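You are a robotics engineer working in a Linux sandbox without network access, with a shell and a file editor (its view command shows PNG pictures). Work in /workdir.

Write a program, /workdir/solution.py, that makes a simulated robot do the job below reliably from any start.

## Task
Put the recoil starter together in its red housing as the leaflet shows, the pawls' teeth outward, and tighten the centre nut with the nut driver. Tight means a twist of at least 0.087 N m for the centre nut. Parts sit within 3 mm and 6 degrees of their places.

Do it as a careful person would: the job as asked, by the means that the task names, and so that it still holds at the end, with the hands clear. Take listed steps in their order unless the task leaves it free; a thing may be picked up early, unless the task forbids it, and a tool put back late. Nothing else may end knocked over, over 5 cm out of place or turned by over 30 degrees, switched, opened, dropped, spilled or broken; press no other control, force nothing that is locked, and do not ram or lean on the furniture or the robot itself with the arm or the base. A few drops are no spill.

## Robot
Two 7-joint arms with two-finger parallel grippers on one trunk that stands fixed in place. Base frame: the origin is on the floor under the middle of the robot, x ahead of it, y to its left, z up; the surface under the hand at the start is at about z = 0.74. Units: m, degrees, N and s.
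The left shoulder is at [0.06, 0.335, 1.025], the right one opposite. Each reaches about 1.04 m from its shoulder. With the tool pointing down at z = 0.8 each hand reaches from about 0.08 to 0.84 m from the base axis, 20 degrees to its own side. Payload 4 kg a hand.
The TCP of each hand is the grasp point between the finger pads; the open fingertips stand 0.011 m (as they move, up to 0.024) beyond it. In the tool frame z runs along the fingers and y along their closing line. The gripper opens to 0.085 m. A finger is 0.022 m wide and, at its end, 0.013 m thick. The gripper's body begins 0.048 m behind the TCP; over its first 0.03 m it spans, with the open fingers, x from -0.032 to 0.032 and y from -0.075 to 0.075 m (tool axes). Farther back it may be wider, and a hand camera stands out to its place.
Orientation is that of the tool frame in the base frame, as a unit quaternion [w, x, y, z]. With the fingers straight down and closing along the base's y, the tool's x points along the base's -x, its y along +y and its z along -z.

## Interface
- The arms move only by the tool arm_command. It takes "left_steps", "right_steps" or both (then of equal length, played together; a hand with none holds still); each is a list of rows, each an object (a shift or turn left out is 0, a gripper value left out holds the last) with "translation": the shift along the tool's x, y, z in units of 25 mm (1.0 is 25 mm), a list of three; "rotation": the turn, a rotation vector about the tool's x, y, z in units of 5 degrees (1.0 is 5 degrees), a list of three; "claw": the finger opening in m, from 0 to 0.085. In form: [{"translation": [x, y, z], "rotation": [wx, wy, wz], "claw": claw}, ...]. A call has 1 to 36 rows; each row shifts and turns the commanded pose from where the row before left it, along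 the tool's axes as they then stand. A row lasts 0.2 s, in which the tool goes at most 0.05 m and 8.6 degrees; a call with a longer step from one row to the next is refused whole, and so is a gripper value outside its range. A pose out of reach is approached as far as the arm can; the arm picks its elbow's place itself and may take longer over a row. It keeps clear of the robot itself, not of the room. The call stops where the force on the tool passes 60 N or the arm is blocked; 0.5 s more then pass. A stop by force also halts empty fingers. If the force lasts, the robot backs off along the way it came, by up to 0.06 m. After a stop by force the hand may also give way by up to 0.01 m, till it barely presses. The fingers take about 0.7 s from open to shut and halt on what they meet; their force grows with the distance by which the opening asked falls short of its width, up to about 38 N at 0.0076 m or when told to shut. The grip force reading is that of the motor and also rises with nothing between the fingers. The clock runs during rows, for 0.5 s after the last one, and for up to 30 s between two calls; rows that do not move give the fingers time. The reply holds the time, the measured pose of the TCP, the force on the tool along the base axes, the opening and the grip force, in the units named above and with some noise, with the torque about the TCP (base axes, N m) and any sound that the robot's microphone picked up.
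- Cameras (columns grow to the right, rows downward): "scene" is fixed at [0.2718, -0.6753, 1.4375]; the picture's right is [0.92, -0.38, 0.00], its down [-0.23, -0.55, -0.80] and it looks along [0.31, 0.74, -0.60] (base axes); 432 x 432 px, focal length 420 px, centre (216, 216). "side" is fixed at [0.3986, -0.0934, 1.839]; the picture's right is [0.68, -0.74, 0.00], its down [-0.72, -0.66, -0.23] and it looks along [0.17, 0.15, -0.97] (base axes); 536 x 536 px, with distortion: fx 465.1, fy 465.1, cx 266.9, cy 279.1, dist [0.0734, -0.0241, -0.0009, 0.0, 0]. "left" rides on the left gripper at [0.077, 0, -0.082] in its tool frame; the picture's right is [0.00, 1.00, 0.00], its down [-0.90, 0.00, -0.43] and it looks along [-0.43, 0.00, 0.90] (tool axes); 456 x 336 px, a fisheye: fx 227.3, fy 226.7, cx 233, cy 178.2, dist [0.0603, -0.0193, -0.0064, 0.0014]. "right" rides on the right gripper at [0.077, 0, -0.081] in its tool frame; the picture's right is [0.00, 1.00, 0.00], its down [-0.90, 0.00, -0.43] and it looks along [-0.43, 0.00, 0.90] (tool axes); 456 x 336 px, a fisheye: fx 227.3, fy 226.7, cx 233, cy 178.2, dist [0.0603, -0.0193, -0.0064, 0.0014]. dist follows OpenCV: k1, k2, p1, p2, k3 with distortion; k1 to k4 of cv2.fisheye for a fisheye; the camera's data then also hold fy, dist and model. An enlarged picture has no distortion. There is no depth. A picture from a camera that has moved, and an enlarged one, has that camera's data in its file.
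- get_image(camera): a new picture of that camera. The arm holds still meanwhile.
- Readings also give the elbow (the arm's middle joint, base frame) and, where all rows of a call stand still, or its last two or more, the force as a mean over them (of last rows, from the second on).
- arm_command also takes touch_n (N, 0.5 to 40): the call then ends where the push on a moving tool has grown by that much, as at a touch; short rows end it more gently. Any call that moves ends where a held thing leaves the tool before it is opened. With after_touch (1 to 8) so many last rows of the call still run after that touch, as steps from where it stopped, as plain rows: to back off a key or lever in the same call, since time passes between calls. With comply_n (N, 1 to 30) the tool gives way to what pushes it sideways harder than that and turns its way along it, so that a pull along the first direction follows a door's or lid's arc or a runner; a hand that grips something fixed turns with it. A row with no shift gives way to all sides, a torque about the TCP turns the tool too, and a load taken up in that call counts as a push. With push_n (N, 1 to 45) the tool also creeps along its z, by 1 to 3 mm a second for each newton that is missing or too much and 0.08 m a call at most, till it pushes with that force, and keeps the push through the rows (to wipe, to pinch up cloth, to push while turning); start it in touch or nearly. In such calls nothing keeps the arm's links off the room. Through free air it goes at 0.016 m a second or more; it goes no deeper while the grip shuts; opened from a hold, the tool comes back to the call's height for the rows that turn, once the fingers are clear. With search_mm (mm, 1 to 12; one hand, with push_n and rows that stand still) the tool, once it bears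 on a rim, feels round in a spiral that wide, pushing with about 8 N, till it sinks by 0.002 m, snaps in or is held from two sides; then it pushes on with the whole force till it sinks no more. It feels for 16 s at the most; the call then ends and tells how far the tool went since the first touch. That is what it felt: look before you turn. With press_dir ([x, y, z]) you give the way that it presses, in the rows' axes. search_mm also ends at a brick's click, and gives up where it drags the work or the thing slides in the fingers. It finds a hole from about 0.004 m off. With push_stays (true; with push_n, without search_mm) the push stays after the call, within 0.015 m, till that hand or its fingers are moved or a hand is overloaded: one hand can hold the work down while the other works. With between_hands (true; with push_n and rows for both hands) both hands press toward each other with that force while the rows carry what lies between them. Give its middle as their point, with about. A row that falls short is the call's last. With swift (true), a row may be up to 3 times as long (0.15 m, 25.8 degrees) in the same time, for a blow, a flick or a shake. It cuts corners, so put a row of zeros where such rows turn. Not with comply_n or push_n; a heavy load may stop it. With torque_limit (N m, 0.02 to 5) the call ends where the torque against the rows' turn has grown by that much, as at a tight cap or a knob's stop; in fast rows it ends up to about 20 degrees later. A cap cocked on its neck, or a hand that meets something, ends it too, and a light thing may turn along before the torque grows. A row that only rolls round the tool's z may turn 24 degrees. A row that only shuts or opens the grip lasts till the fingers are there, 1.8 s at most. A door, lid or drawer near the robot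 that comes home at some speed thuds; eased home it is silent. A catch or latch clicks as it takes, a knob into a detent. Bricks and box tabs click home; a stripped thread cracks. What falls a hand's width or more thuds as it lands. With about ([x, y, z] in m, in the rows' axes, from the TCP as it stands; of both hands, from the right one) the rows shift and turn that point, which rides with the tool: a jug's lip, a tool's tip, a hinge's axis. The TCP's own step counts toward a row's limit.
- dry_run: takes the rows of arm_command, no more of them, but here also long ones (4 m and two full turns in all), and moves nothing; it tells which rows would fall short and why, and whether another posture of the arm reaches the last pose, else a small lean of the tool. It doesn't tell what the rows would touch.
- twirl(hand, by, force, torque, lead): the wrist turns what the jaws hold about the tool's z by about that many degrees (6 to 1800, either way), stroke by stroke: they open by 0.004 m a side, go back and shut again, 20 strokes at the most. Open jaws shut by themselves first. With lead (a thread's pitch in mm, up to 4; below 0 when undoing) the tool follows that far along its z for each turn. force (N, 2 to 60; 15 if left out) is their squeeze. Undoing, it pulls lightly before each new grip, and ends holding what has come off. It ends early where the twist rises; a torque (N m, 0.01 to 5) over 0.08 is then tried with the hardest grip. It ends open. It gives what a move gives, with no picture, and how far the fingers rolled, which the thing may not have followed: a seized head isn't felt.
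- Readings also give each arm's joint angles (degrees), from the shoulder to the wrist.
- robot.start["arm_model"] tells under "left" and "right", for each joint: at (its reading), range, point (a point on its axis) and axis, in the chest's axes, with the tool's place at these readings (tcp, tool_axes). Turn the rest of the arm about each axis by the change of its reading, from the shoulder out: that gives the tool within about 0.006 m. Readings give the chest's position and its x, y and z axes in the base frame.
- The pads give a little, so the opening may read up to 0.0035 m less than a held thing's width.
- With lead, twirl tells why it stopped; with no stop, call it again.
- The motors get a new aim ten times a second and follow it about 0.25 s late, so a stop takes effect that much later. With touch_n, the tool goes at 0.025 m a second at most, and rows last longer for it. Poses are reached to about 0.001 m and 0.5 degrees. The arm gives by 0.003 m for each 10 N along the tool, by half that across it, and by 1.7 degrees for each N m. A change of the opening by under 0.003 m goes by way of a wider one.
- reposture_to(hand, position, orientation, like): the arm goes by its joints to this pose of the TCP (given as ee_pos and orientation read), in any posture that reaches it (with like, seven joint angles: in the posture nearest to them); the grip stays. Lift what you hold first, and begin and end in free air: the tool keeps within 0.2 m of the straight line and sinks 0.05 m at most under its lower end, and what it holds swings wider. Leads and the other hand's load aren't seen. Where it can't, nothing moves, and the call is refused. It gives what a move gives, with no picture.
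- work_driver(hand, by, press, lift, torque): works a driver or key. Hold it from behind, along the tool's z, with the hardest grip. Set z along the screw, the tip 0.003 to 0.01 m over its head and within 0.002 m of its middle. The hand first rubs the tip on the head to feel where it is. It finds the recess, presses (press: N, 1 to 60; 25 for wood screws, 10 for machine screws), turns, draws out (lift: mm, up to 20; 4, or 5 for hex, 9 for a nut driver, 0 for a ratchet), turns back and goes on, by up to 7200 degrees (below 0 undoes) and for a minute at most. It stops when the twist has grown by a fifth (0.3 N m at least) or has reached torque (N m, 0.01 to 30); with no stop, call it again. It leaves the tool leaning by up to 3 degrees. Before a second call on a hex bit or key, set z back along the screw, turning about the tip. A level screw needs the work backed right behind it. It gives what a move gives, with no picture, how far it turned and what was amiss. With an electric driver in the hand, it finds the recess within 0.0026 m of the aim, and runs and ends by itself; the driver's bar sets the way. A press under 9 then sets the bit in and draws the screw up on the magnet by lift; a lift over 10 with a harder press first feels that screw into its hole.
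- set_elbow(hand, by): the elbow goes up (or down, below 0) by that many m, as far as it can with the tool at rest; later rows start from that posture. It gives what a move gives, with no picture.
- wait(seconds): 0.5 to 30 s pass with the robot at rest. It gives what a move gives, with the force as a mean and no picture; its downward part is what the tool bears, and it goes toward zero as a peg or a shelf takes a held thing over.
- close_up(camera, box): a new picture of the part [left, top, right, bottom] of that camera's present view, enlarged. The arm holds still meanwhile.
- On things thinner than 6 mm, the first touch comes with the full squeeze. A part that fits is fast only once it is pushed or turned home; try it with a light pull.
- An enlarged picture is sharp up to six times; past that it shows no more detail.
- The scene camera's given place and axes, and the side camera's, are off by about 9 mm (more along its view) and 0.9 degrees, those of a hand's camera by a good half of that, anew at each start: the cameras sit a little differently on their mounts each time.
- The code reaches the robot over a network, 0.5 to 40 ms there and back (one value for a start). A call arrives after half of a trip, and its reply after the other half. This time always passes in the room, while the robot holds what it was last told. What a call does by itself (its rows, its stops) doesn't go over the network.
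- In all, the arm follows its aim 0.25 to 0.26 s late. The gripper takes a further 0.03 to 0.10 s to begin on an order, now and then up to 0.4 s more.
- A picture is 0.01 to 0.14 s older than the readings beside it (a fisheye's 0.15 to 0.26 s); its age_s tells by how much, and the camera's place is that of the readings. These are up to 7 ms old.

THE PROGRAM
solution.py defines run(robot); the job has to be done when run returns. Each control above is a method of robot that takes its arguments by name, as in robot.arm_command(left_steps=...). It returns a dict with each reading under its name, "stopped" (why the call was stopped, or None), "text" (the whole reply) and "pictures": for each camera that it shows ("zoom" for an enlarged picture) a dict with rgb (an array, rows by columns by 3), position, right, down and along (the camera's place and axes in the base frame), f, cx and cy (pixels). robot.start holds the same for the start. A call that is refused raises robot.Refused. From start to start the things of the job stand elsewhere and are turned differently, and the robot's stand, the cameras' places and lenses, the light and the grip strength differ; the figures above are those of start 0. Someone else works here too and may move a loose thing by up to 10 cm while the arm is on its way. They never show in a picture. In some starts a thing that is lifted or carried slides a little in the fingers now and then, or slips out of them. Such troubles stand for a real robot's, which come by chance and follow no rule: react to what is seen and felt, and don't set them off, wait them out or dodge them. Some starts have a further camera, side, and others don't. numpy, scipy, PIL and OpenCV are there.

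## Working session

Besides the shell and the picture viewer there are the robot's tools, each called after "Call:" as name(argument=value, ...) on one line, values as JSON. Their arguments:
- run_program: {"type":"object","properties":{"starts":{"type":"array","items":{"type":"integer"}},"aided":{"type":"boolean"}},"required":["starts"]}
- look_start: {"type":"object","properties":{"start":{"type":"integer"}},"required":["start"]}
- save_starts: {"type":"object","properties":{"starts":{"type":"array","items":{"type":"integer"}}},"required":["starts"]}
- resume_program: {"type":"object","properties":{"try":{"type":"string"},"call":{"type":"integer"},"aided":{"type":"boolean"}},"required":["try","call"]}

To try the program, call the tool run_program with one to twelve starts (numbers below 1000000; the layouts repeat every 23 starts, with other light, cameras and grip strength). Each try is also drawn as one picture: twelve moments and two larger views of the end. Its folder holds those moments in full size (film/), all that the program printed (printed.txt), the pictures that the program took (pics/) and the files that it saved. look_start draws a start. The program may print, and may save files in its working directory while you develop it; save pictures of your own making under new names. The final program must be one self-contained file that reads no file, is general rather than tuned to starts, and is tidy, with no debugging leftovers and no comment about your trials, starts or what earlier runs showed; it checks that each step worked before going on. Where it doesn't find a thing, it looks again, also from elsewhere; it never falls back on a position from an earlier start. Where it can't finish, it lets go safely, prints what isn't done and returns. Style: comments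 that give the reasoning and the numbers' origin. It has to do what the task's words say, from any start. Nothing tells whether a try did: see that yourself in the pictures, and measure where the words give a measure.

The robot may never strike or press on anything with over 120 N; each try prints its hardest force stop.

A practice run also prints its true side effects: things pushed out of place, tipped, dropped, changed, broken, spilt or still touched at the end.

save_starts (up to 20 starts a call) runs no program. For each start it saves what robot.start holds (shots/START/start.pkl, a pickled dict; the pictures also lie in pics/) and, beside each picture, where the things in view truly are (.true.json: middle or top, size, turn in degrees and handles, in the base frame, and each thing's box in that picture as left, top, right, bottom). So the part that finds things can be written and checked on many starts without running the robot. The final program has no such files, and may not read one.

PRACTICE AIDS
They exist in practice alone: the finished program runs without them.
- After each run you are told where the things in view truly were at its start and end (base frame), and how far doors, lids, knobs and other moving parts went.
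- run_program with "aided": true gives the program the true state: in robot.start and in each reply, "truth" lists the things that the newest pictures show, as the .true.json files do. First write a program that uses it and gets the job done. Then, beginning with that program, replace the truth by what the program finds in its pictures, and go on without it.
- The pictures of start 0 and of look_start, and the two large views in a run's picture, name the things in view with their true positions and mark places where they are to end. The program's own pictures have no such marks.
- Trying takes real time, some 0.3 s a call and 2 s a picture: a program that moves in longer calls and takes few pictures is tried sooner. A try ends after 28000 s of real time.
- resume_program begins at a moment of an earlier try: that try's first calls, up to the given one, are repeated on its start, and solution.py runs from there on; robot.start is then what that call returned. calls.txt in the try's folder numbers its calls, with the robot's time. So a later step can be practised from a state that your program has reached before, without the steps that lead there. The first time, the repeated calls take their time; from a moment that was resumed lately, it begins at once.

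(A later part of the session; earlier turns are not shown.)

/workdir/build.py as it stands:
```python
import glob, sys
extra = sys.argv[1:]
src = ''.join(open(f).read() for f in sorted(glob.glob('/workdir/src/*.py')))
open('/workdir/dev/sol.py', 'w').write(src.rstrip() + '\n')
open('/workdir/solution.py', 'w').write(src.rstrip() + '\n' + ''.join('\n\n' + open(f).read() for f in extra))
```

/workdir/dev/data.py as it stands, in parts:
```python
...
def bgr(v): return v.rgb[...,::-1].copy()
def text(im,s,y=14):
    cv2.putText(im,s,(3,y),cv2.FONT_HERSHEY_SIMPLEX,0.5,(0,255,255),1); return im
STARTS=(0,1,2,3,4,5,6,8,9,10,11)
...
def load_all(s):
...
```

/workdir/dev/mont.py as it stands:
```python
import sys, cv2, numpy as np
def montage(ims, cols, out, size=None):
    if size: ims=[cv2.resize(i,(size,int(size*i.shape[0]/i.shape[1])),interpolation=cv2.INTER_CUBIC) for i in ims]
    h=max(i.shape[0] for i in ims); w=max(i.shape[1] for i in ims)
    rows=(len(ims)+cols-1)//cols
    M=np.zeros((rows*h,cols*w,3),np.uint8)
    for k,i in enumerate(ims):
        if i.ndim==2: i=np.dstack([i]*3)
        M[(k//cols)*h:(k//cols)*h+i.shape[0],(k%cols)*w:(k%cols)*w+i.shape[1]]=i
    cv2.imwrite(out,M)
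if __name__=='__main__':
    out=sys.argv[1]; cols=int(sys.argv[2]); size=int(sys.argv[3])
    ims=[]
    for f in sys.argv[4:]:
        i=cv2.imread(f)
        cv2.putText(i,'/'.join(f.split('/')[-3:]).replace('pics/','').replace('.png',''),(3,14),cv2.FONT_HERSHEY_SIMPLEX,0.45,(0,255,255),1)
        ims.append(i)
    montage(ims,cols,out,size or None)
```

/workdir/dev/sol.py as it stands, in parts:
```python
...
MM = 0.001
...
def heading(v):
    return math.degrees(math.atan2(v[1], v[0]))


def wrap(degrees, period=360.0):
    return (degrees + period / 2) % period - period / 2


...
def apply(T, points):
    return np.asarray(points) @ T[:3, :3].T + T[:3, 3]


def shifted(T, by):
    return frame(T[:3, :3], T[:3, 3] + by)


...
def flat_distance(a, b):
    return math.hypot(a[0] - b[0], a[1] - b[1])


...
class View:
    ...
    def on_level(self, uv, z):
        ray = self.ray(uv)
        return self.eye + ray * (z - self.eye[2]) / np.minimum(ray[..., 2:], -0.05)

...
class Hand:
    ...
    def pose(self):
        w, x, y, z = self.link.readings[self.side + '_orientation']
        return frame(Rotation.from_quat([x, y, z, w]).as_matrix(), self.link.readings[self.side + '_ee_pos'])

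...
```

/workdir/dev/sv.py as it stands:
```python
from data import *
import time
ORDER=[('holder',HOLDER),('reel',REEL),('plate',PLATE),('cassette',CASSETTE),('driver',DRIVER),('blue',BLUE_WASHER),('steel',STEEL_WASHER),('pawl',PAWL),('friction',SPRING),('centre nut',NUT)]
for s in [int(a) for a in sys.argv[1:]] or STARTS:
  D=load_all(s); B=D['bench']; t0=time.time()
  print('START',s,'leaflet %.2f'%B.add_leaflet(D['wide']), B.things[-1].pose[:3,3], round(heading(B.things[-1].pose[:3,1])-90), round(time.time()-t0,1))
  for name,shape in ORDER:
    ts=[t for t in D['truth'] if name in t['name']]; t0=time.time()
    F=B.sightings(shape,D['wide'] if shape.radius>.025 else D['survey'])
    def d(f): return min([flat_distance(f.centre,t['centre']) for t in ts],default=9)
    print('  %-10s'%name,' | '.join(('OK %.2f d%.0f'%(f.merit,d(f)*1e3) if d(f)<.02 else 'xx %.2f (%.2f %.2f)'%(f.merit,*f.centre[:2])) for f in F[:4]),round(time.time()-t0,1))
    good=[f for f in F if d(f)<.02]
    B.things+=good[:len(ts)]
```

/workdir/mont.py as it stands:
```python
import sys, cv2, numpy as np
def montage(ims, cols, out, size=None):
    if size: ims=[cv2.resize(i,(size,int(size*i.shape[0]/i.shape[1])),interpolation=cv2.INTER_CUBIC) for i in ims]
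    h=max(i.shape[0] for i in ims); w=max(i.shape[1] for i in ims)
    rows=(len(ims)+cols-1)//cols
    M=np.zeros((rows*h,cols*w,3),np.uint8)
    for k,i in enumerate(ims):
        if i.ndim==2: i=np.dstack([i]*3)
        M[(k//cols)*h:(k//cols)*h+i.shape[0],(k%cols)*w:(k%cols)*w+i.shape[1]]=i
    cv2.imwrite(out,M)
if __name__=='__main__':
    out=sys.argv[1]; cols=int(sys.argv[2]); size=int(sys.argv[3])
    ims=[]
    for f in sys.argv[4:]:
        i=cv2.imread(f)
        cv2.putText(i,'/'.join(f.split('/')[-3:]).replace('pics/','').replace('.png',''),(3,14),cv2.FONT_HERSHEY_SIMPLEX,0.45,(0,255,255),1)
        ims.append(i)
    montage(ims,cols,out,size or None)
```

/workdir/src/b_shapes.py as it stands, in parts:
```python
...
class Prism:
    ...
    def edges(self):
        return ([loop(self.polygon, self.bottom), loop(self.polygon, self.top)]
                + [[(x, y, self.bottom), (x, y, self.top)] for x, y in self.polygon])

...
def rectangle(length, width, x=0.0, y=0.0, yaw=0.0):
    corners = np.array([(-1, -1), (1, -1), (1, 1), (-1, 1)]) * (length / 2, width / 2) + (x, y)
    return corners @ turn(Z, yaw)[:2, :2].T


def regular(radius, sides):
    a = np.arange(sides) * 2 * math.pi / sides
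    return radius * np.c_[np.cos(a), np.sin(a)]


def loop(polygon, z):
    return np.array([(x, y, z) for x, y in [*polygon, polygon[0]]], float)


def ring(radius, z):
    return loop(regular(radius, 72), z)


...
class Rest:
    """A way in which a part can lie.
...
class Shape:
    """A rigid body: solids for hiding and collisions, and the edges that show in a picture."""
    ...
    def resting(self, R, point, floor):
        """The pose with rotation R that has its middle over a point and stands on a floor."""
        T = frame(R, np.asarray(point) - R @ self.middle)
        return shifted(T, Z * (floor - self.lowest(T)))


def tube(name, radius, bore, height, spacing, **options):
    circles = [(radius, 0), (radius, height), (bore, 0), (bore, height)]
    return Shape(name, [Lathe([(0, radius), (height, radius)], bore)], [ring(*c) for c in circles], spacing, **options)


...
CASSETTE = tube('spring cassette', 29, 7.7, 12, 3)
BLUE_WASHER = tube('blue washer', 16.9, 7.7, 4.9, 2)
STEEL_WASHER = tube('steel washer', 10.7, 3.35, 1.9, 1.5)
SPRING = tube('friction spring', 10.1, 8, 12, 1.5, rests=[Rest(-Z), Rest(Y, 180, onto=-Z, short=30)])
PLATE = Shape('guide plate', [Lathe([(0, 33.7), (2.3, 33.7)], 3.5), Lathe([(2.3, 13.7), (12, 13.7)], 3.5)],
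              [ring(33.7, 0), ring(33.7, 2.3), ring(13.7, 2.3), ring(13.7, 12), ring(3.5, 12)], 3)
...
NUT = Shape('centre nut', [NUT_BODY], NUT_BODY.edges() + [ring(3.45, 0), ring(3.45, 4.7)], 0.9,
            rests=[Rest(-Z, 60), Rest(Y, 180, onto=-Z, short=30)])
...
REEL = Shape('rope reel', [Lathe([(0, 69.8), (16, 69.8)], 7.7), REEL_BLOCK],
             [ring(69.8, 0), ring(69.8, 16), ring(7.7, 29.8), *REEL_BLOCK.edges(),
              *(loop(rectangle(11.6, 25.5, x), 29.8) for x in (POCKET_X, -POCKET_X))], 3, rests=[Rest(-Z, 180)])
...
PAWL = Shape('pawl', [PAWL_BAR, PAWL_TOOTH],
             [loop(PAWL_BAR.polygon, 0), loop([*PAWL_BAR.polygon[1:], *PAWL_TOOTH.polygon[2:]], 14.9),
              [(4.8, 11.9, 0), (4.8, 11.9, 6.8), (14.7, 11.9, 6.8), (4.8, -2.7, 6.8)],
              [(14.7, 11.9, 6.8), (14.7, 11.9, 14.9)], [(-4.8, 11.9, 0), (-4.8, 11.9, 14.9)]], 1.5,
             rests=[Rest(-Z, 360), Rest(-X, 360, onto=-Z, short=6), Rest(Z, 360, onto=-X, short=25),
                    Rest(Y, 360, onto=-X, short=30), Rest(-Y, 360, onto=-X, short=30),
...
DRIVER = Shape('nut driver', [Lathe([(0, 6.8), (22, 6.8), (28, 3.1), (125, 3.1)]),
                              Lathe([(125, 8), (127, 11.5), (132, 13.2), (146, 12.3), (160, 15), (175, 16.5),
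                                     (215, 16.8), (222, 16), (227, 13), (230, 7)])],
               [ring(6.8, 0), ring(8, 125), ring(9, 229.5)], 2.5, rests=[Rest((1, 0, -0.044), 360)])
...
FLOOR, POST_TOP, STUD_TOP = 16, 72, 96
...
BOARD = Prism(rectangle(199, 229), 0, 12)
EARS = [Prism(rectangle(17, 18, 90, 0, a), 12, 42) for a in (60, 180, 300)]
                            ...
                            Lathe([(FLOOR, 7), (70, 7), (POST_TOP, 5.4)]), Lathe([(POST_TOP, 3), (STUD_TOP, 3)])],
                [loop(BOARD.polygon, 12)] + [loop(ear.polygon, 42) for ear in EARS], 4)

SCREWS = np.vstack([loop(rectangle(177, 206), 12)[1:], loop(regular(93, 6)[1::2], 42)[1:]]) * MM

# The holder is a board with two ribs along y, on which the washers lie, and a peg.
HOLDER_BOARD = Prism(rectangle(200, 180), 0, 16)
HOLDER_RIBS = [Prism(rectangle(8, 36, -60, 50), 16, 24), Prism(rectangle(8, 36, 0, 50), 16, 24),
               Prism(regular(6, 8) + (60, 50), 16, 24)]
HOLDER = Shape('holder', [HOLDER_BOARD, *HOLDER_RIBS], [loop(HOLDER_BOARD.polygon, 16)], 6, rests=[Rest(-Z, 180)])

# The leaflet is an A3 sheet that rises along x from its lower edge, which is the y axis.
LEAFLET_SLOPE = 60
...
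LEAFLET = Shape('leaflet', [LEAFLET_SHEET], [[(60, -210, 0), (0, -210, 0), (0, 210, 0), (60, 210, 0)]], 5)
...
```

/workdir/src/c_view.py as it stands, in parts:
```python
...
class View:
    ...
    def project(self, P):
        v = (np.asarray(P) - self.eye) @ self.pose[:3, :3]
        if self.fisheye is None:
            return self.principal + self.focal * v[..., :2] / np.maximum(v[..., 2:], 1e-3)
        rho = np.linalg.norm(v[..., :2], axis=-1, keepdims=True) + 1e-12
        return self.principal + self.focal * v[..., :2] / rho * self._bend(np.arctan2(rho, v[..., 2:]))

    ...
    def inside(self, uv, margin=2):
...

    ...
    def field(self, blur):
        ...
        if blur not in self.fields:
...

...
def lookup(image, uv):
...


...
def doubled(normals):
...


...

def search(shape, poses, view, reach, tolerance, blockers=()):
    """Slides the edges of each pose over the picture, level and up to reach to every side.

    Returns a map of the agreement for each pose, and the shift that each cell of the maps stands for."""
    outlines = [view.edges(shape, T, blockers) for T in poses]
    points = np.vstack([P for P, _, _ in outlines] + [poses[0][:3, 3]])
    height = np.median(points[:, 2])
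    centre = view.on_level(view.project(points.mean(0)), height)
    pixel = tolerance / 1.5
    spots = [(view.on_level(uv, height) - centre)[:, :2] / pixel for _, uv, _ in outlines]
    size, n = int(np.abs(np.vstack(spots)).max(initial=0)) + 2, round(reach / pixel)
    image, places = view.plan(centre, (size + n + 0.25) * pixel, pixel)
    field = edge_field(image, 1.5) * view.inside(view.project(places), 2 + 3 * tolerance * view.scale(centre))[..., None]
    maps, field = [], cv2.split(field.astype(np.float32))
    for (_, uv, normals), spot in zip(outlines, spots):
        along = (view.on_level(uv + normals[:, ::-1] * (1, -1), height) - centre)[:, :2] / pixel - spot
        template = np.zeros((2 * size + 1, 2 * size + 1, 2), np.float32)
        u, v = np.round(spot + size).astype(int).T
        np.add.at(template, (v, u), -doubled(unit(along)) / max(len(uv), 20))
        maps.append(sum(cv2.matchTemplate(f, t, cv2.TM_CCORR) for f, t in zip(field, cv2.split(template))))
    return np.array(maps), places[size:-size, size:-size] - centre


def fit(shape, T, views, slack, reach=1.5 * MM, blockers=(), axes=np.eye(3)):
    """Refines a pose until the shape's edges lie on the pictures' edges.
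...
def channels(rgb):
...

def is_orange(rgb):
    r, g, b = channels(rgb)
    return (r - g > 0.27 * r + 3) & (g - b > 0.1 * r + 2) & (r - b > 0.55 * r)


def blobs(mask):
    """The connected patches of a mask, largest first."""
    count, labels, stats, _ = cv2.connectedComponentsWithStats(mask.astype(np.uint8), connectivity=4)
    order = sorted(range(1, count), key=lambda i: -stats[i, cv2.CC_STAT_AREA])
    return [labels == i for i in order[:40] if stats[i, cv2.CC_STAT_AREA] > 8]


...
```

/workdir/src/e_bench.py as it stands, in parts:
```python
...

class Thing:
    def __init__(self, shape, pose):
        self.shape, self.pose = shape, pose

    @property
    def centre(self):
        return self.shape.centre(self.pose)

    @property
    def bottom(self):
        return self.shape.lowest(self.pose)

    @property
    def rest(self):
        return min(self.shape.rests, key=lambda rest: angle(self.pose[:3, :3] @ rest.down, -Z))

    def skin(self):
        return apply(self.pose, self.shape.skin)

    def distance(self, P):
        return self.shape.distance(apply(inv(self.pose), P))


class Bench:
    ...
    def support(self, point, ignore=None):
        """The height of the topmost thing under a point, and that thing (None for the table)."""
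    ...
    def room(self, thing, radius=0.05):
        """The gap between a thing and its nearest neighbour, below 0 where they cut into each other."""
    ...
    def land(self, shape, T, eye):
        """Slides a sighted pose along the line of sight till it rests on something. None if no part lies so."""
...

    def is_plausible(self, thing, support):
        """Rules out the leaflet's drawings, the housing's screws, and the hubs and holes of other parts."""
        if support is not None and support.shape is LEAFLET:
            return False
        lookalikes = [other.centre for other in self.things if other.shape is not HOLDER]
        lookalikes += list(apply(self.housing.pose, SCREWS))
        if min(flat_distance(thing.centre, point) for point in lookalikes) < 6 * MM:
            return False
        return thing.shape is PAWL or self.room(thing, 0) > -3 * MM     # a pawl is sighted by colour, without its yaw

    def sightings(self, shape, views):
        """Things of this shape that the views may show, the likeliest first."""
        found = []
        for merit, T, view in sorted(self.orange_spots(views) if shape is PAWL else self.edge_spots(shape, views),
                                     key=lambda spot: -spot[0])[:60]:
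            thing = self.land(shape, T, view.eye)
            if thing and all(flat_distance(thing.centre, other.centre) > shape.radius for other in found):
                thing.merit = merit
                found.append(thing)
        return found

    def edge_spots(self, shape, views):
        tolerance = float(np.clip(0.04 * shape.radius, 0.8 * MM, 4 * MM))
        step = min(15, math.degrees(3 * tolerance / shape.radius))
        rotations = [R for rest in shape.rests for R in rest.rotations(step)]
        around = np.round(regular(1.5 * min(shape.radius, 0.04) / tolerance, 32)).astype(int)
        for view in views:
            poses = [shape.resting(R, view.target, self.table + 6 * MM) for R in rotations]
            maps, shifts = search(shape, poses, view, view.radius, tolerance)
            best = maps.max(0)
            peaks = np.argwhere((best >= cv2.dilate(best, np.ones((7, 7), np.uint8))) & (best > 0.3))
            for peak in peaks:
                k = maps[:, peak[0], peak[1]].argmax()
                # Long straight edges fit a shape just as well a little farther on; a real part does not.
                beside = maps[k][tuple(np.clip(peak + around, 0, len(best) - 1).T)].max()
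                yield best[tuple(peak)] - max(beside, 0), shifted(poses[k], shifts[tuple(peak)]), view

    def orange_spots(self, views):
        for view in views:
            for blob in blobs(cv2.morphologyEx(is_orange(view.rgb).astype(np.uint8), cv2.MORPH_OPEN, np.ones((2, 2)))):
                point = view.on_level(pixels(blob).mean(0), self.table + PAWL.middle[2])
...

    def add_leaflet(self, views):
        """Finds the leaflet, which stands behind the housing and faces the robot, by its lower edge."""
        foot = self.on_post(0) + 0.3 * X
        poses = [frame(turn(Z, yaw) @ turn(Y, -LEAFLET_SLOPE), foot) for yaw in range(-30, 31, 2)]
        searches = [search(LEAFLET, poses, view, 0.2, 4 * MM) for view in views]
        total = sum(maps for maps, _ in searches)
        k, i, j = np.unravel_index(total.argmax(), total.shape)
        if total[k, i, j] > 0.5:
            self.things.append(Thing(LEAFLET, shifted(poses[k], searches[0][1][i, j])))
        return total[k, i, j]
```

View /workdir/v/a.png

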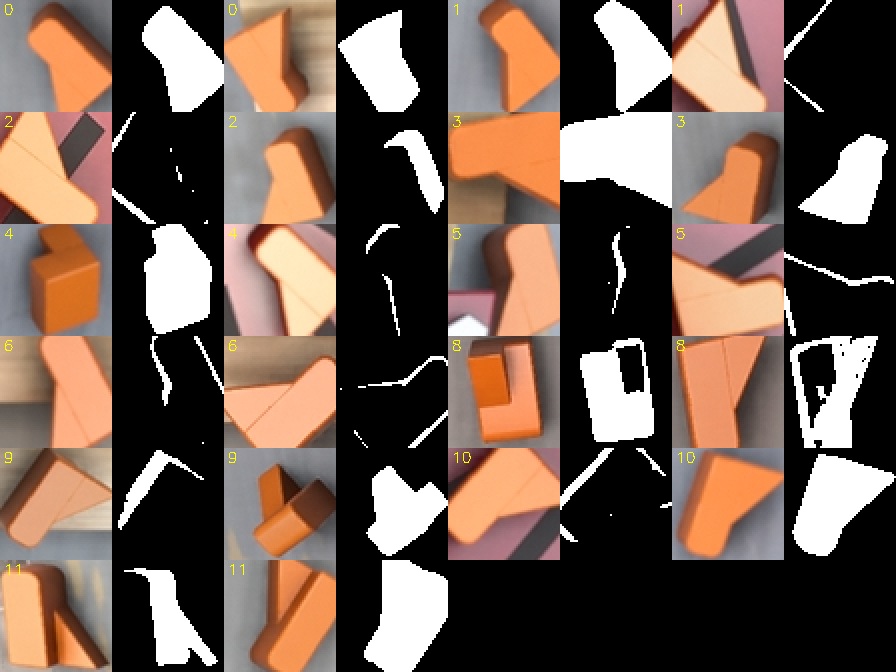

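```bash
cd /workdir && python3 - <<'EOF'
import re
s=open('src/e_bench.py').read()
a=s.index('    def is_plausible'); b=s.index('    def add_leaflet')
s=s[:a]+'''    def is_plausible(self, thing, support):
        """Rules out the leaflet's drawings, the housing's screws, and the hubs and holes of other parts."""
        if thing.centre[0] < self.housing.centre[0] - 0.16:        # the table's edge lies 0.17 before the post
            return False
        if support is not None and (support.shape in (LEAFLET, DRIVER) or support.shape.radius < thing.shape.radius):
            return False
        lookalikes = [other.centre for other in self.things if other.shape is not HOLDER]
        lookalikes += list(apply(self.housing.pose, SCREWS))
        if min(flat_distance(thing.centre, point) for point in lookalikes) < max(6 * MM, thing.shape.radius / 2):
            return False
        return self.room(thing, 0) > -4 * MM

    def sightings(self, shape, views):
        """Things of this shape that the views may show, the likeliest first."""
        found = []
        for merit, T, view in sorted(self.spots(shape, views), key=lambda spot: -spot[0])[:60]:
            thing = self.land(shape, T, view.eye)
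            if thing and all(flat_distance(thing.centre, other.centre) > shape.radius for other in found):
                thing.merit = merit
                found.append(thing)
        return found

    def spots(self, shape, views):
        tolerance = float(np.clip(0.06 * shape.radius, 0.8 * MM, 4 * MM))
        step = min(15, math.degrees(3 * tolerance / shape.radius))
        rotations = [R for rest in shape.rests for R in rest.rotations(step)]
        around = np.round(regular(1.5 * min(shape.radius, 0.04) / tolerance, 32)).astype(int)
        for view in views:
            poses = [shape.resting(R, view.target, self.table + 6 * MM) for R in rotations]
            maps, shifts = search(shape, poses, view, view.radius, tolerance)
            best = maps.max(0)
            for peak in np.argwhere((best >= cv2.dilate(best, np.ones((7, 7), np.uint8))) & (best > 0.3)):
                k = maps[:, peak[0], peak[1]].argmax()
                T = shifted(poses[k], shifts[tuple(peak)])
                # Long straight edges fit a shape just as well a little farther on; a real part does not.
                beside = maps[k][tuple(np.clip(peak + around, 0, len(best) - 1).T)].max()
                if shape is not PAWL or is_warm(lookup(view.rgb, view.project(PAWL.centre(T))[None, None]))[0, 0]:
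                    yield best[tuple(peak)] - max(beside, 0), T, view

'''+s[b:]
open('src/e_bench.py','w').write(s)
s=open('src/c_view.py').read()
a=s.index('def is_orange'); b=s.index('def blobs')
s=s[:a]+'''def is_warm(rgb):
    """Orange, also where glare has paled it to the colour of wood."""
    r, g, b = channels(rgb)
    return (r - b > 0.27 * r) & (r - g > 0.1 * r) & (g > b)


'''+s[b:]
open('src/c_view.py','w').write(s)
EOF
python3 build.py; cd dev; (timeout 560 python3 -u sv.py 0 1 2 3 4 > /tmp/a.txt &  timeout 560 python3 -u sv.py 5 6 8 9 10 11 > /tmp/b.txt; wait); cat /tmp/a.txt /tmp/b.txt | cut -c1-100 | sed 's/ (0\./(./g; s/ 0\./ ./g'
```

```text
START 0 leaflet 2.46 [ .87 -0.    .74] -6 3.0
  holder     OK .35 d2 | xx .22(.85 -0.64) | xx .17(.51 -0.44) | xx .16(.85 .73) 2.3
  reel       OK .53 d2 | xx .11(.60 -0.19) 1.2
  plate      OK .85 d3 | xx .65(.79 .22) | xx .31(.63 .13) | xx .30(.60 -0.25) 1.5
  cassette   OK .72 d5 | xx .28(.49 .13) | xx .28(.75 .11) | xx .20(.78 .41) 1.7
  driver     OK .30 d1 | xx .15(.40 .26) | xx .15(.47 -0.25) | xx .14(.76 -0.42) 3.8
  blue       OK .94 d3 | xx .57(.73 -0.15) | xx .49(.60 -0.26) | xx .24(.55 -0.09) 2.4
  steel      OK .92 d3 | xx .65(.73 -0.15) | xx .44(.77 -0.13) | xx .36(.59 -0.32) 2.5
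  pawl       OK .55 d4 | OK .41 d9 | xx .35(.74 -0.30) | xx .34(.76 -0.25) 43.8
  friction   OK .72 d3 | xx .71(.78 .21) | xx .52(.59 -0.32) | xx .43(.56 -0.10) 8.1
  centre nut OK .61 d1 | xx .41(.59 -0.03) | xx .32(.49 .61) | xx .29(.65 .08) 5.6
START 1 leaflet 2.26 [0.85 .23 .74] -8 3.3
  holder     OK .39 d4 | xx .22(.85 -0.59) | xx .20(.50 -0.33) | xx .19(.69 -0.12) 3.0
  reel       OK .50 d3 | xx .15(.55 -0.08) 1.6
  plate      OK .83 d2 | xx .52(.74 .31) | xx .27(.55 -0.07) | xx .25(.49 .20) 2.0
  cassette   OK .83 d2 | xx .30(.49 .20) | xx .20(.64 .18) | xx .18(.78 -0.44) 2.5
  driver     OK .29 d6 | xx .18(.43 -0.24) | xx .16(.40 .27) | xx .15(.88 .42) 4.7
  blue       OK .87 d3 | xx .46(.55 -0.14) | xx .36(.46 .05) | xx .30(.71 -0.04) 2.5
  steel      OK .85 d2 | xx .61(.47 .05) | xx .46(.41 .05) | xx .39(.55 -0.20) 3.3
  pawl       OK .58 d2 | OK .45 d2 | xx .39(.75 -0.19) | xx .34(.58 -0.05) 46.8
  friction   OK .69 d2 | xx .46(.55 -0.20) | xx .40(.51 .08) | xx .33(.53 .15) 7.3
  centre nut OK .46 d2 | xx .34(.57 -0.14) | xx .30(.47 .06) | xx .29(.46 .14) 5.6
START 2 leaflet 2.16 [0.85 .06 .74] 0 2.8
  holder     OK .33 d2 | xx .18(.86 .74) | xx .16(.68 -0.63) | xx .15(.53 -0.44) 2.4
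  reel       OK .51 d1 | xx .17(.63 -0.19) 1.3
  plate      OK .81 d1 | xx .61(.75 .24) | xx .26(.62 -0.26) | xx .26(.63 -0.19) 1.5
  cassette   OK .86 d2 | xx .33(.76 .17) | xx .29(.49 .13) | xx .28(.54 .80) 1.5
  driver     OK .29 d3 | xx .17(.40 -0.21) | xx .15(.58 .18) | xx .13(.42 -0.41) 3.3
  blue       OK .94 d2 | xx .58(.44 -0.36) | xx .42(.43 -0.10) | xx .39(.62 -0.26) 1.5
  steel      OK .86 d3 | xx .55(.44 -0.35) | xx .29(.62 -0.32) | xx .21(.60 -0.17) 2.0
  pawl       OK .56 d5 | OK .53 d2 | xx .35(.75 -0.20) | xx .33(.51 -0.16) 38.4
  friction   OK .70 d1 | xx .46(.62 -0.32) | xx .39(.51 .03) | xx .37(.57 .10) 7.3
  centre nut OK .54 d2 | xx .37(.60 -0.03) | xx .35(.44 -0.09) | xx .32(.65 .08) 4.8
START 3 leaflet 2.28 [ .83 -0.05  .74] 0 3.3
  holder     OK .32 d1 | xx .16(.86 .70) | xx .10(.71 -0.47) | xx .10(.52 -0.48) 2.3
  reel       OK .50 d3 | xx .19(.63 -0.24) 1.5
  plate      OK .82 d1 | xx .65(.83 .25) | xx .36(.63 -0.23) | xx .29(.56 .38) 2.0
  cassette   OK .79 d2 | xx .33(.72 .18) | xx .19(.49 .09) | xx .14(.64 .08) 2.1
  driver     OK .23 d1 | xx .18(.78 .72) | xx .18(.76 -0.59) | xx .14(.73 .20) 5.1
  blue       OK .90 d3 | xx .42(.61 -0.30) | xx .34(.53 -0.06) | xx .29(.42 -0.07) 2.5
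  steel      OK .97 d0 | xx .71(.53 -0.07) | xx .49(.84 .25) | xx .45(.67 -0.10) 2.8
  pawl       OK .60 d1 | OK .36 d10 | xx .35(.63 -0.27) | xx .34(.60 -0.32) 51.7
  friction   OK .92 d1 | xx .76(.82 .24) | xx .53(.59 -0.35) | xx .40(.56 .05) 7.8
  centre nut OK .57 d1 | xx .38(.57 .63) | xx .35(.62 -0.30) | xx .35(.55 -0.01) 5.4
START 4 leaflet 2.30 [0.86 .16 .74] 0 3.4
  holder     OK .36 d2 | xx .26(.85 -0.55) | xx .15(.67 -0.54) | xx .14(.75 .23) 2.7
  reel       OK .46 d3 1.8
  plate      OK .76 d3 | xx .64(.75 .38) | xx .34(.62 -0.07) | xx .17(.82 .63) 1.9
  cassette   OK .92 d1 | xx .21(.49 .24) | xx .19(.57 .10) | xx .17(.51 .15) 2.2
  driver     OK .30 d5 | xx .18(.40 -0.21) | xx .16(.76 -0.44) | xx .14(.40 -0.40) 3.2
  blue       OK .90 d4 | xx .47(.79 -0.05) | xx .44(.63 -0.14) | xx .34(.71 -0.11) 1.7
  steel      OK .96 d0 | xx .80(.70 -0.11) | xx .39(.42 -0.20) | xx .36(.63 -0.20) 2.2
  pawl       OK .41 d1 | xx .37(.61 -0.10) | OK .34 d1 | xx .28(.65 -0.04) 34.4
  friction   OK .78 d1 | xx .47(.63 -0.19) | xx .42(.55 .10) | xx .36(.57 .20) 5.6
  centre nut OK .47 d1 | xx .46(.61 .08) | xx .42(.51 .20) | xx .31(.56 .08) 4.6
START 5 leaflet 2.13 [0.84 .04 .74] 10 2.8
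  holder     OK .31 d5 | xx .25(.86 -0.59) | xx .13(.54 -0.39) | xx .10(.50 .32) 2.2
  reel       OK .45 d1 | xx .17(.55 -0.13) 1.3
  plate      OK .75 d3 | xx .55(.75 .36) | xx .23(.55 -0.13) | xx .21(.53 .40) 1.5
  cassette   OK .73 d1 | xx .30(.74 -0.52) | xx .28(.49 .20) | xx .26(.71 .18) 1.7
  driver     OK .17 d3 | xx .16(.44 -0.20) | xx .15(.60 -0.30) | xx .14(.41 .26) 3.5
  blue       OK .92 d1 | xx .42(.55 -0.20) | xx .38(.47 .02) | xx .25(.46 .09) 2.2
  steel      OK .80 d2 | xx .70(.47 .02) | xx .40(.55 -0.26) | xx .29(.58 -0.10) 2.7
  pawl       OK .57 d1 | OK .42 d1 | xx .26(.59 -0.10) | xx .18(.57 -0.15) 44.3
  friction   OK .72 d1 | xx .44(.55 -0.25) | xx .41(.51 .08) | xx .35(.57 .15) 7.0
  centre nut OK .41 d1 | xx .33(.60 .14) | xx .32(.57 -0.20) | xx .32(.44 .08) 5.6
START 6 leaflet 1.98 [0.77 .06 .74] -2 3.4
  holder     OK .42 d3 | xx .18(.80 .68) | xx .16(.66 -0.21) | xx .10(.46 -0.48) 2.9
  reel       OK .54 d2 | xx .18(.52 -0.20) 1.8
  plate      OK .84 d2 | xx .66(.69 .25) | xx .33(.52 -0.21) | xx .24(.53 -0.27) 2.0
  cassette   OK .91 d1 | xx .32(.52 -0.21) | xx .23(.45 .02) | xx .22(.53 .05) 2.4
  driver     xx .17(.35 .38) | OK .16 d1 | xx .15(.35 .56) | xx .14(.72 .73) 5.2
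  blue       OK .92 d2 | xx .51(.52 -0.28) | xx .28(.56 -0.13) | xx .23(.54 .29) 2.9
  steel      OK .82 d3 | xx .39(.57 -0.42) | xx .36(.55 -0.13) | xx .35(.54 -0.33) 3.4
  pawl       OK .53 d1 | OK .47 d1 | xx .34(.53 -0.26) | xx .33(.53 -0.24) 48.6
  friction   xx .44(.54 -0.33) | xx .41(.50 .05) | xx .41(.46 -0.02) | xx .38(.57 -0.41
  centre nut OK .58 d1 | xx .35(.52 -0.11) | xx .35(.50 -0.01) | xx .33(.52 .63) 5.4
START 8 leaflet 2.24 [0.86 .12 .74] 0 2.7
  holder     OK .39 d2 | xx .25(.86 -0.59) | xx .16(.51 -0.36) | xx .14(.66 -0.39) 2.1
  reel       OK .55 d2 1.5
  plate      OK .80 d2 | xx .60(.70 .32) | xx .29(.61 -0.10) | xx .22(.54 .33) 1.3
  cassette   OK .94 d1 | xx .28(.48 .20) | xx .22(.73 -0.52) | xx .20(.58 .05) 1.7
  driver     OK .24 d8 | xx .21(.40 .36) | xx .19(.40 .53) | xx .19(.56 -0.03) 3.3
  blue       OK .83 d2 | xx .54(.45 -0.29) | xx .48(.60 -0.17) | xx .44(.58 -0.03) 1.6
  steel      OK .95 d2 | xx .57(.45 -0.29) | xx .31(.59 -0.21) | xx .31(.58 -0.03) 1.9
  pawl       OK .49 d1 | xx .36(.51 .07) | xx .35(.74 -0.16) | xx .34(.57 .05) 41.5
  friction   OK .64 d1 | xx .44(.60 -0.23) | xx .44(.51 .08) | xx .40(.55 .05) 7.3
  centre nut OK .42 d1 | xx .34(.62 -0.17) | xx .31(.53 .33) | xx .30(.46 .14) 5.6
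START 9 leaflet 2.12 [0.8  .1  .74] 6 3.3
  holder     OK .33 d3 | xx .28(.81 -0.59) | xx .17(.45 -0.37) | xx .16(.81 .78) 2.5
  reel       OK .53 d2 | xx .21(.54 -0.10) 1.8
  plate      OK .80 d2 | xx .64(.68 .24) | xx .28(.38 -0.26) | xx .27(.57 .02) 2.1
  cassette   OK .88 d1 | xx .30(.71 .17) | xx .29(.44 .20) | xx .23(.74 -0.44) 2.2
  driver     OK .28 d3 | xx .17(.35 .34) | xx .14(.48 .00) | xx .14(.35 .08) 4.2
  blue       OK .78 d1 | xx .48(.54 -0.17) | xx .34(.57 .02) | xx .28(.54 -0.14) 2.1
  steel      OK .90 d1 | xx .63(.58 .02) | xx .40(.49 .48) | xx .39(.37 -0.02) 2.6
  pawl       OK .57 d4 | OK .48 d1 | xx .35(.64 -0.15) | xx .35(.59 .01) 52.3
  friction   OK .85 d0 | xx .46(.54 -0.22) | xx .42(.46 .08) | xx .35(.46 .06) 7.8
  centre nut OK .56 d1 | xx .34(.46 .21) | xx .30(.41 .14) | xx .28(.46 .47) 5.7
START 10 leaflet 2.22 [0.84 .17 .74] -8 3.4
  holder     OK .32 d2 | xx .25(.86 -0.59) | xx .18(.51 -0.40) | xx .16(.57 .31) 3.0
  reel       OK .48 d4 | xx .13(.58 -0.15) 1.4
  plate      OK .80 d2 | xx .57(.75 .34) | xx .31(.64 .02) | xx .28(.57 -0.22) 1.4
  cassette   OK .70 d2 | xx .28(.49 .20) | xx .27(.74 -0.52) | xx .21(.60 .13) 1.5
  driver     OK .34 d1 | xx .17(.40 .26) | xx .16(.44 -0.21) | xx .15(.78 -0.61) 3.7
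  blue       OK .94 d2 | xx .56(.77 -0.09) | xx .44(.57 -0.22) | xx .41(.69 -0.17) 2.1
  steel      OK .87 d3 | xx .61(.77 -0.09) | xx .40(.56 -0.28) | xx .31(.51 -0.11) 2.4
  pawl       OK .49 d2 | OK .43 d1 | xx .37(.78 -0.20) | xx .30(.59 -0.19) 32.5
  friction   OK .69 d2 | xx .51(.56 -0.28) | xx .37(.68 -0.17) | xx .36(.51 .08) 6.5
  centre nut xx .31(.46 .14) | xx .30(.53 .33) | xx .26(.65 .13) | xx .25(.59 -0.22) 
START 11 leaflet 2.29 [0.84 .   .74] -4 2.9
  holder     OK .38 d3 | xx .15(.51 -0.39) | xx .14(.87 -0.59) | xx .12(.72 -0.14) 1.9
  reel       OK .57 d4 1.1
  plate      OK .79 d2 | xx .61(.67 .29) | xx .29(.56 -0.10) | xx .23(.49 .20) 1.2
  cassette   OK .93 d1 | xx .28(.49 .20) | xx .17(.74 -0.52) | xx .17(.79 -0.52) 1.4
  driver     OK .23 d8 | xx .18(.71 .23) | xx .18(.40 .55) | xx .17(.40 .38) 3.6
  blue       OK .94 d1 | xx .54(.64 -0.27) | xx .49(.58 -0.17) | xx .25(.57 -0.14) 1.8
  steel      OK .85 d1 | xx .66(.64 -0.27) | xx .41(.43 -0.01) | xx .36(.60 -0.22) 2.2
  pawl       OK .57 d0 | OK .55 d0 | xx .35(.56 -0.14) | xx .33(.56 -0.09) 37.7
  friction   OK .84 d0 | xx .45(.60 -0.22) | xx .43(.51 .08) | xx .40(.71 -0.09) 6.4
  centre nut OK .50 d0 | xx .39(.65 .45) | xx .33(.40 .28) | xx .30(.61 .02) 5.5
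```

```bash
cd /workdir/dev && cat > pw.py <<'EOF'
from data import *
ims=[]
for s,name,shape in ((6,'friction',SPRING),(10,'centre nut',NUT),(8,'pawl',PAWL),(4,'pawl',PAWL)):
  D=load_all(s); B=D['bench']
  for t in D['truth']:
    if name in t['name']:
      c=np.array(t['centre'])
      v=min(D['survey'],key=lambda v:flat_distance(v.target,c))
      sp=sorted([(round(m,2),round(flat_distance(shape.centre(T),v.on_level(v.project(c),shape.centre(T)[2]))*1e3)) for m,T,_ in B.spots(shape,[v])],key=lambda x:x[1])[:3]
      print(s,name,c,sp)
      uv=v.project(c).astype(int); r=45
      im=np.pad(bgr(v),((r,r),(r,r),(0,0)))[uv[1]:uv[1]+2*r,uv[0]:uv[0]+2*r]
      ims.append(text(cv2.resize(im,None,fx=2,fy=2,interpolation=cv2.INTER_CUBIC),str(s)))
cv2.imwrite('../v/a.png',np.hstack(ims))
EOF
python3 pw.py
```

```text
6 friction [ 0.55 -0.13  0.75] [(np.float32(0.19), 1), (np.float32(0.11), 6), (np.float32(0.26), 7)]
10 centre nut [ 0.51 -0.1   0.74] [(np.float32(0.1), 2), (np.float32(0.0), 8), (np.float32(0.02), 8)]
8 pawl [ 0.58 -0.04  0.75] [(np.float32(0.31), 2), (np.float32(0.14), 9), (np.float32(0.0), 10)]
8 pawl [ 0.63 -0.3   0.75] [(np.float32(0.49), 1), (np.float32(0.35), 6), (np.float32(0.16), 9)]
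4 pawl [ 0.79 -0.05  0.74] [(np.float32(0.41), 1), (np.float32(0.22), 9), (np.float32(0.22), 10)]
4 pawl [0.53 0.19 0.76] [(np.float32(0.34), 1), (np.float32(0.15), 14), (np.float32(0.01), 15)]
```

View /workdir/v/a.png

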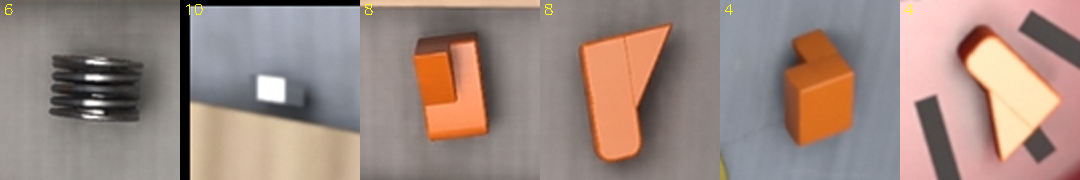

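```bash
cd /workdir && python3 - <<'EOF'
s=open('src/b_shapes.py').read()
s=s.replace('''def tube(name, radius, bore, height, spacing, **options):
    circles = [(radius, 0), (radius, height), (bore, 0), (bore, height)]
''','''def tube(name, radius, bore, height, spacing, coils=(), **options):
    circles = [(radius, 0), (radius, height), (bore, 0), (bore, height)] + [(radius, z) for z in coils]
''')
s=s.replace("SPRING = tube('friction spring', 10.1, 8, 12, 1.5, rests","SPRING = tube('friction spring', 10.1, 8, 12, 1.5, coils=[6], rests")
s=s.replace('''                [loop(BOARD.polygon, 12)] + [loop(ear.polygon, 42) for ear in EARS], 4)

SCREWS = np.vstack([loop(rectangle(177, 206), 12)[1:], loop(regular(93, 6)[1::2], 42)[1:]]) * MM
''','''                [*(edge for solid in (BOARD, *EARS) for edge in solid.edges()),
                 *(loop(rectangle(27.5, 5, 56, 0, a), FLOOR) for a in range(10, 360, 20)),
                 *(ring(*circle) for circle in ((82, 12), (82, 42), (79.5, 42), (79.5, FLOOR), (7, FLOOR), (7, 70)))], 4)
SCREWS = np.vstack([loop(rectangle(177, 206), 12)[1:], loop(regular(93, 6)[1::2], 42)[1:]]) * MM
''')
s=s.replace('''HOLDER = Shape('holder', [HOLDER_BOARD, *HOLDER_RIBS], [loop(HOLDER_BOARD.polygon, 16)], 6, rests=[Rest(-Z, 180)])''',
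'''HOLDER = Shape('holder', [HOLDER_BOARD, *HOLDER_RIBS],
               HOLDER_BOARD.edges() + [loop(rib.polygon, z) for rib in HOLDER_RIBS for z in (16, 24)], 4,
               rests=[Rest(-Z, 360)])''')
open('src/b_shapes.py','w').write(s)
s=open('src/e_bench.py').read()
a=s.index('    def sightings'); b=s.index('    def add_leaflet')
s=s[:a]+'''    def sightings(self, shape, views):
        """Things of this shape that the views may show, the likeliest first."""
        found = []
        for merit, T, view in sorted(self.spots(shape, views), key=lambda spot: -spot[0])[:60]:
            thing = self.land(shape, T, view.eye)
            if thing and all(flat_distance(thing.centre, other.centre) > shape.radius for other in found):
                thing.merit = merit
                found.append(thing)
        return found

    def spots(self, shape, views):
        tolerance = float(np.clip(0.06 * shape.radius, 0.8 * MM, 4 * MM))
        step = min(15, math.degrees(3 * tolerance / shape.radius))
        rotations = [R for rest in shape.rests for R in rest.rotations(step)]
        around = np.round(regular(1.5 * min(shape.radius, 0.04) / tolerance, 32)).astype(int)
        for view in views:
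            known = [view.edges(thing.shape, thing.pose)[1:] for thing in self.things]
            known = [np.vstack(part) for part in zip(*known)]
            poses = [shape.resting(R, view.target, self.table + 6 * MM) for R in rotations]
            maps, shifts = search(shape, poses, view, view.radius, tolerance)
            best = maps.max(0)
            for peak in np.argwhere((best >= cv2.dilate(best, np.ones((7, 7), np.uint8))) & (best > 0.3)):
                k = maps[:, peak[0], peak[1]].argmax()
                T = shifted(poses[k], shifts[tuple(peak)])
                # Long straight edges fit a shape just as well a little farther on; a real part does not.
                beside = maps[k][tuple(np.clip(peak + around, 0, len(best) - 1).T)].max()
                if shape is not PAWL or is_warm(lookup(view.rgb, view.project(PAWL.centre(T))[None, None]))[0, 0]:
                    yield novelty(shape, T, view, known, tolerance) - BES * max(beside, 0), T, view

'''+s[b:]
s=s.replace("class Thing:","BES=0.4\nclass Thing:")
open('src/e_bench.py','w').write(s)
s=open('src/c_view.py').read()
a=s.index('def search(')
s=s[:a]+'''def novelty(shape, T, view, known, tolerance):
    """Like agreement, but it does not count edges that run along known ones (their pixels and normals)."""
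    _, uv, normals = view.edges(shape, T)
    scale = view.scale(shape.centre(T))
    scores = (lookup(view.field(tolerance * scale), uv[None])[0] * doubled(normals)).sum(1)
    apart = (uv[:, None] - known[0]) / scale
    explained = ((np.abs((apart * known[1]).sum(2)) < tolerance + 0.8 * MM) & (np.abs(normals @ known[1].T) > 0.8)
                 & (np.linalg.norm(apart, axis=2) < tolerance + 2.5 * MM)).any(1)
    return float((scores * view.inside(uv) * np.where(explained, 0.25, 1)).mean())


'''+s[a:]
open('src/c_view.py','w').write(s)
EOF
python3 build.py; cd dev; cat > sv.py <<'EOF'
from data import *
import time
ORDER=[('holder',HOLDER),('reel',REEL),('plate',PLATE),('cassette',CASSETTE),('driver',DRIVER),('blue',BLUE_WASHER),('steel',STEEL_WASHER),('pawl',PAWL),('friction',SPRING),('centre nut',NUT)]
for s in [int(a) for a in sys.argv[1:]] or STARTS:
  D=load_all(s); B=D['bench']; t0=time.time()
  B.add_leaflet(D['wide']); out='S%d'%s
  for name,shape in ORDER:
    ts=[t for t in D['truth'] if name in t['name']]; t0=time.time()
    F=B.sightings(shape,D['wide'] if shape.radius>.025 else D['survey'])
    def d(f): return min([flat_distance(f.centre,t['centre']) for t in ts],default=9)
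    good=[f for f in F if d(f)<.012][:len(ts)]; bad=[f for f in F if d(f)>=.02]
    out+=' | %s %s/%s'%(name[:4],','.join('%.0f'%(f.merit*100) for f in good),'%.0f'%(bad[0].merit*100) if bad else '-')
    if not good or (bad and bad[0].merit>good[-1].merit-.05): out+=' !!(%.2f %.2f)'%tuple(bad[0].centre[:2])
    for f in good:
      f.pose=fit(shape,f.pose,D['survey'],[4*MM,4*MM,MM,.3,.3,5],reach=4*MM)
      if name=='holder': out+=' y%.0f'%wrap(heading(f.pose[:3,0])-ts[0]['yaw'])
    B.things+=good
  print(out)
EOF
(timeout 570 python3 -u sv.py 0 1 2 3 4 > /tmp/a.txt &  timeout 570 python3 -u sv.py 6 10 8 5 9 11 > /tmp/b.txt; wait); cat /tmp/a.txt /tmp/b.txt
```

```text
S0 | hold 53/29 y-0 | reel 65/- | plat 83/67 | cass 66/20 | driv 61/41 | blue 89/57 | stee 85/64 | pawl 65,45/42 !!(0.58 -0.17) | fric 72/51 | cent 59/40
S6 | hold 55/20 y0 | reel 66/- | plat 81/66 | cass 87/18 | driv 47/40 | blue 87/41 | stee 85/37 | pawl 65,61/44 | fric 34/46 !!(0.54 -0.33) | cent 60/46
```

```bash
cd /workdir/dev; OMP_NUM_THREADS=1 OPENBLAS_NUM_THREADS=1 timeout 500 python3 -u -m cProfile -s tottime sv.py 10 | head -24
```

```text
S10 | hold 47/34 y-0 | reel 63/17 | plat 80/51 | cass 64/25 | driv 60/41 | blue 90/57 | stee 88/67 | pawl 56,43/36 | fric 71/43 | cent 34/44 !!(0.75 0.32)
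         6762341 function calls (6742982 primitive calls) in 239.604 seconds

   Ordered by: internal time

   ncalls  tottime  percall  cumtime  percall filename:lineno(function)
   244172   94.189    0.000   94.189    0.000 {method 'reduce' of 'numpy.ufunc' objects}
     5283   47.749    0.009  152.889    0.029 sol.py:455(novelty)
    12288   36.864    0.003   36.864    0.003 {matchTemplate}
    67485   10.633    0.000   52.634    0.001 _linalg.py:2623(norm)
    31764    4.827    0.000    6.311    0.000 sol.py:369(project)
    40949    4.819    0.000   10.484    0.000 sol.py:147(distance)
   231225    2.655    0.000    2.655    0.000 {built-in method numpy.array}
   193350    2.135    0.000    2.189    0.000 sol.py:82(apply)
    13779    2.039    0.000   14.148    0.001 sol.py:220(hides)
     4613    1.936    0.000    1.936    0.000 {GaussianBlur}
    38834    1.845    0.000    2.433    0.000 _index_tricks_impl.py:344(__getitem__)
      126    1.643    0.013   66.763    0.530 sol.py:466(search)
    21698    1.618    0.000    2.272    0.000 sol.py:113(distance)
    12734    1.438    0.000   39.053    0.003 {built-in method builtins.sum}
    13779    1.002    0.000   22.175    0.002 sol.py:225(seen)
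    54216    0.744    0.000    2.324    0.000 sol.py:36(unit)
    13790    0.739    0.000    2.213    0.000 function_base.py:310(geomspace)
    12414    0.738    0.000    1.955    0.000 sol.py:376(ray)
```

```bash
cd /workdir && python3 - <<'EOF'
s=open('src/c_view.py').read()
a=s.index('    apart = (uv[:, None] - known[0])'); b=s.index('    return float((scores * view.inside')
s=s[:a]+'''    near = (np.abs(known[0] - uv.mean(0)) < 1.5 * shape.radius * scale).all(1)
    apart, across = (uv[:, None] - known[0][near]) / scale, known[1][near]
    explained = ((np.abs((apart * across).sum(2)) < tolerance + 0.8 * MM) & (np.abs(normals @ across.T) > 0.8)
                 & (np.linalg.norm(apart, axis=2) < tolerance + 2.5 * MM)).any(1)
'''+s[b:]
open('src/c_view.py','w').write(s)
s=open('src/e_bench.py').read()
s=s.replace('''            for peak in np.argwhere((best >= cv2.dilate(best, np.ones((7, 7), np.uint8))) & (best > 0.3)):
''','''            peaks = np.argwhere((best >= cv2.dilate(best, np.ones((9, 9), np.uint8))) & (best > 0.3))
            for peak in sorted(peaks, key=lambda peak: -best[tuple(peak)])[:5 if shape.radius > 0.025 else 80]:
''')
s=s.replace('''        for view in views:
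            known =''','''        for view in views:
            if shape is PAWL and is_warm(view.rgb).sum() < 50:
                continue
            known =''')
open('src/e_bench.py','w').write(s)
EOF
python3 build.py; cd dev; export OMP_NUM_THREADS=1 OPENBLAS_NUM_THREADS=1; sed -i 's/^import time/import time; cv2.setNumThreads(1)/' sv.py
time (timeout 570 python3 -u sv.py 1 2 3 4 > /tmp/a.txt &  timeout 570 python3 -u sv.py 8 5 9 11 > /tmp/b.txt; wait); cat /tmp/a.txt /tmp/b.txt
```

```text
S1 | hold 51/30 y-0 | reel 66/15 | plat 81/49 | cass 76/13 | driv 54/41 | blue 85/43 | stee 87/63 | pawl 68,35/36 !!(0.50 -0.23) | fric 74/36 | cent 45/41 !!(0.61 0.07)
S2 | hold 56/- y0 | reel 67/- | plat 80/61 | cass 77/21 | driv 53/41 | blue 87/59 | stee 80/66 | pawl 72,62/41 | fric 76/40 | cent 55/40
S3 | hold 55/- y-0 | reel 69/20 | plat 80/69 | cass 71/- | driv 53/40 | blue 85/53 | stee 90/67 | pawl 68,63/40 | fric 81/48 | cent 63/39
S4 | hold 53/32 y-0 | reel 61/- | plat 75/65 | cass 83/24 | driv 54/43 | blue 85/45 | stee 93/83 | pawl 54,49/42 | fric 82/38 | cent 52/43
S8 | hold 47/27 y-1 | reel 68/- | plat 80/59 | cass 89/15 | driv 48/40 | blue 84/53 | stee 92/72 | pawl 72,48/43 !!(0.58 -0.08) | fric 74/44 | cent 56/43
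S5 | hold 50/32 y0 | reel 63/- | plat 76/66 | cass 64/18 | driv 44/39 !!(0.90 -0.68) | blue 90/44 | stee 83/72 | pawl 67,57/31 | fric 71/39 | cent 37/37 !!(0.46 0.15)
S9 | hold 48/29 y0 | reel 65/21 | plat 81/59 | cass 81/22 | driv 54/41 | blue 82/46 | stee 91/72 | pawl 63,61/39 | fric 90/37 | cent 58/37
S11 | hold 51/- y1 | reel 67/- | plat 80/56 | cass 91/23 | driv 50/40 | blue 90/43 | stee 86/69 | pawl 72,72/34 | fric 79/35 | cent 56/47
real	4m38.769s
user	8m53.518s
sys	0m9.975s
```

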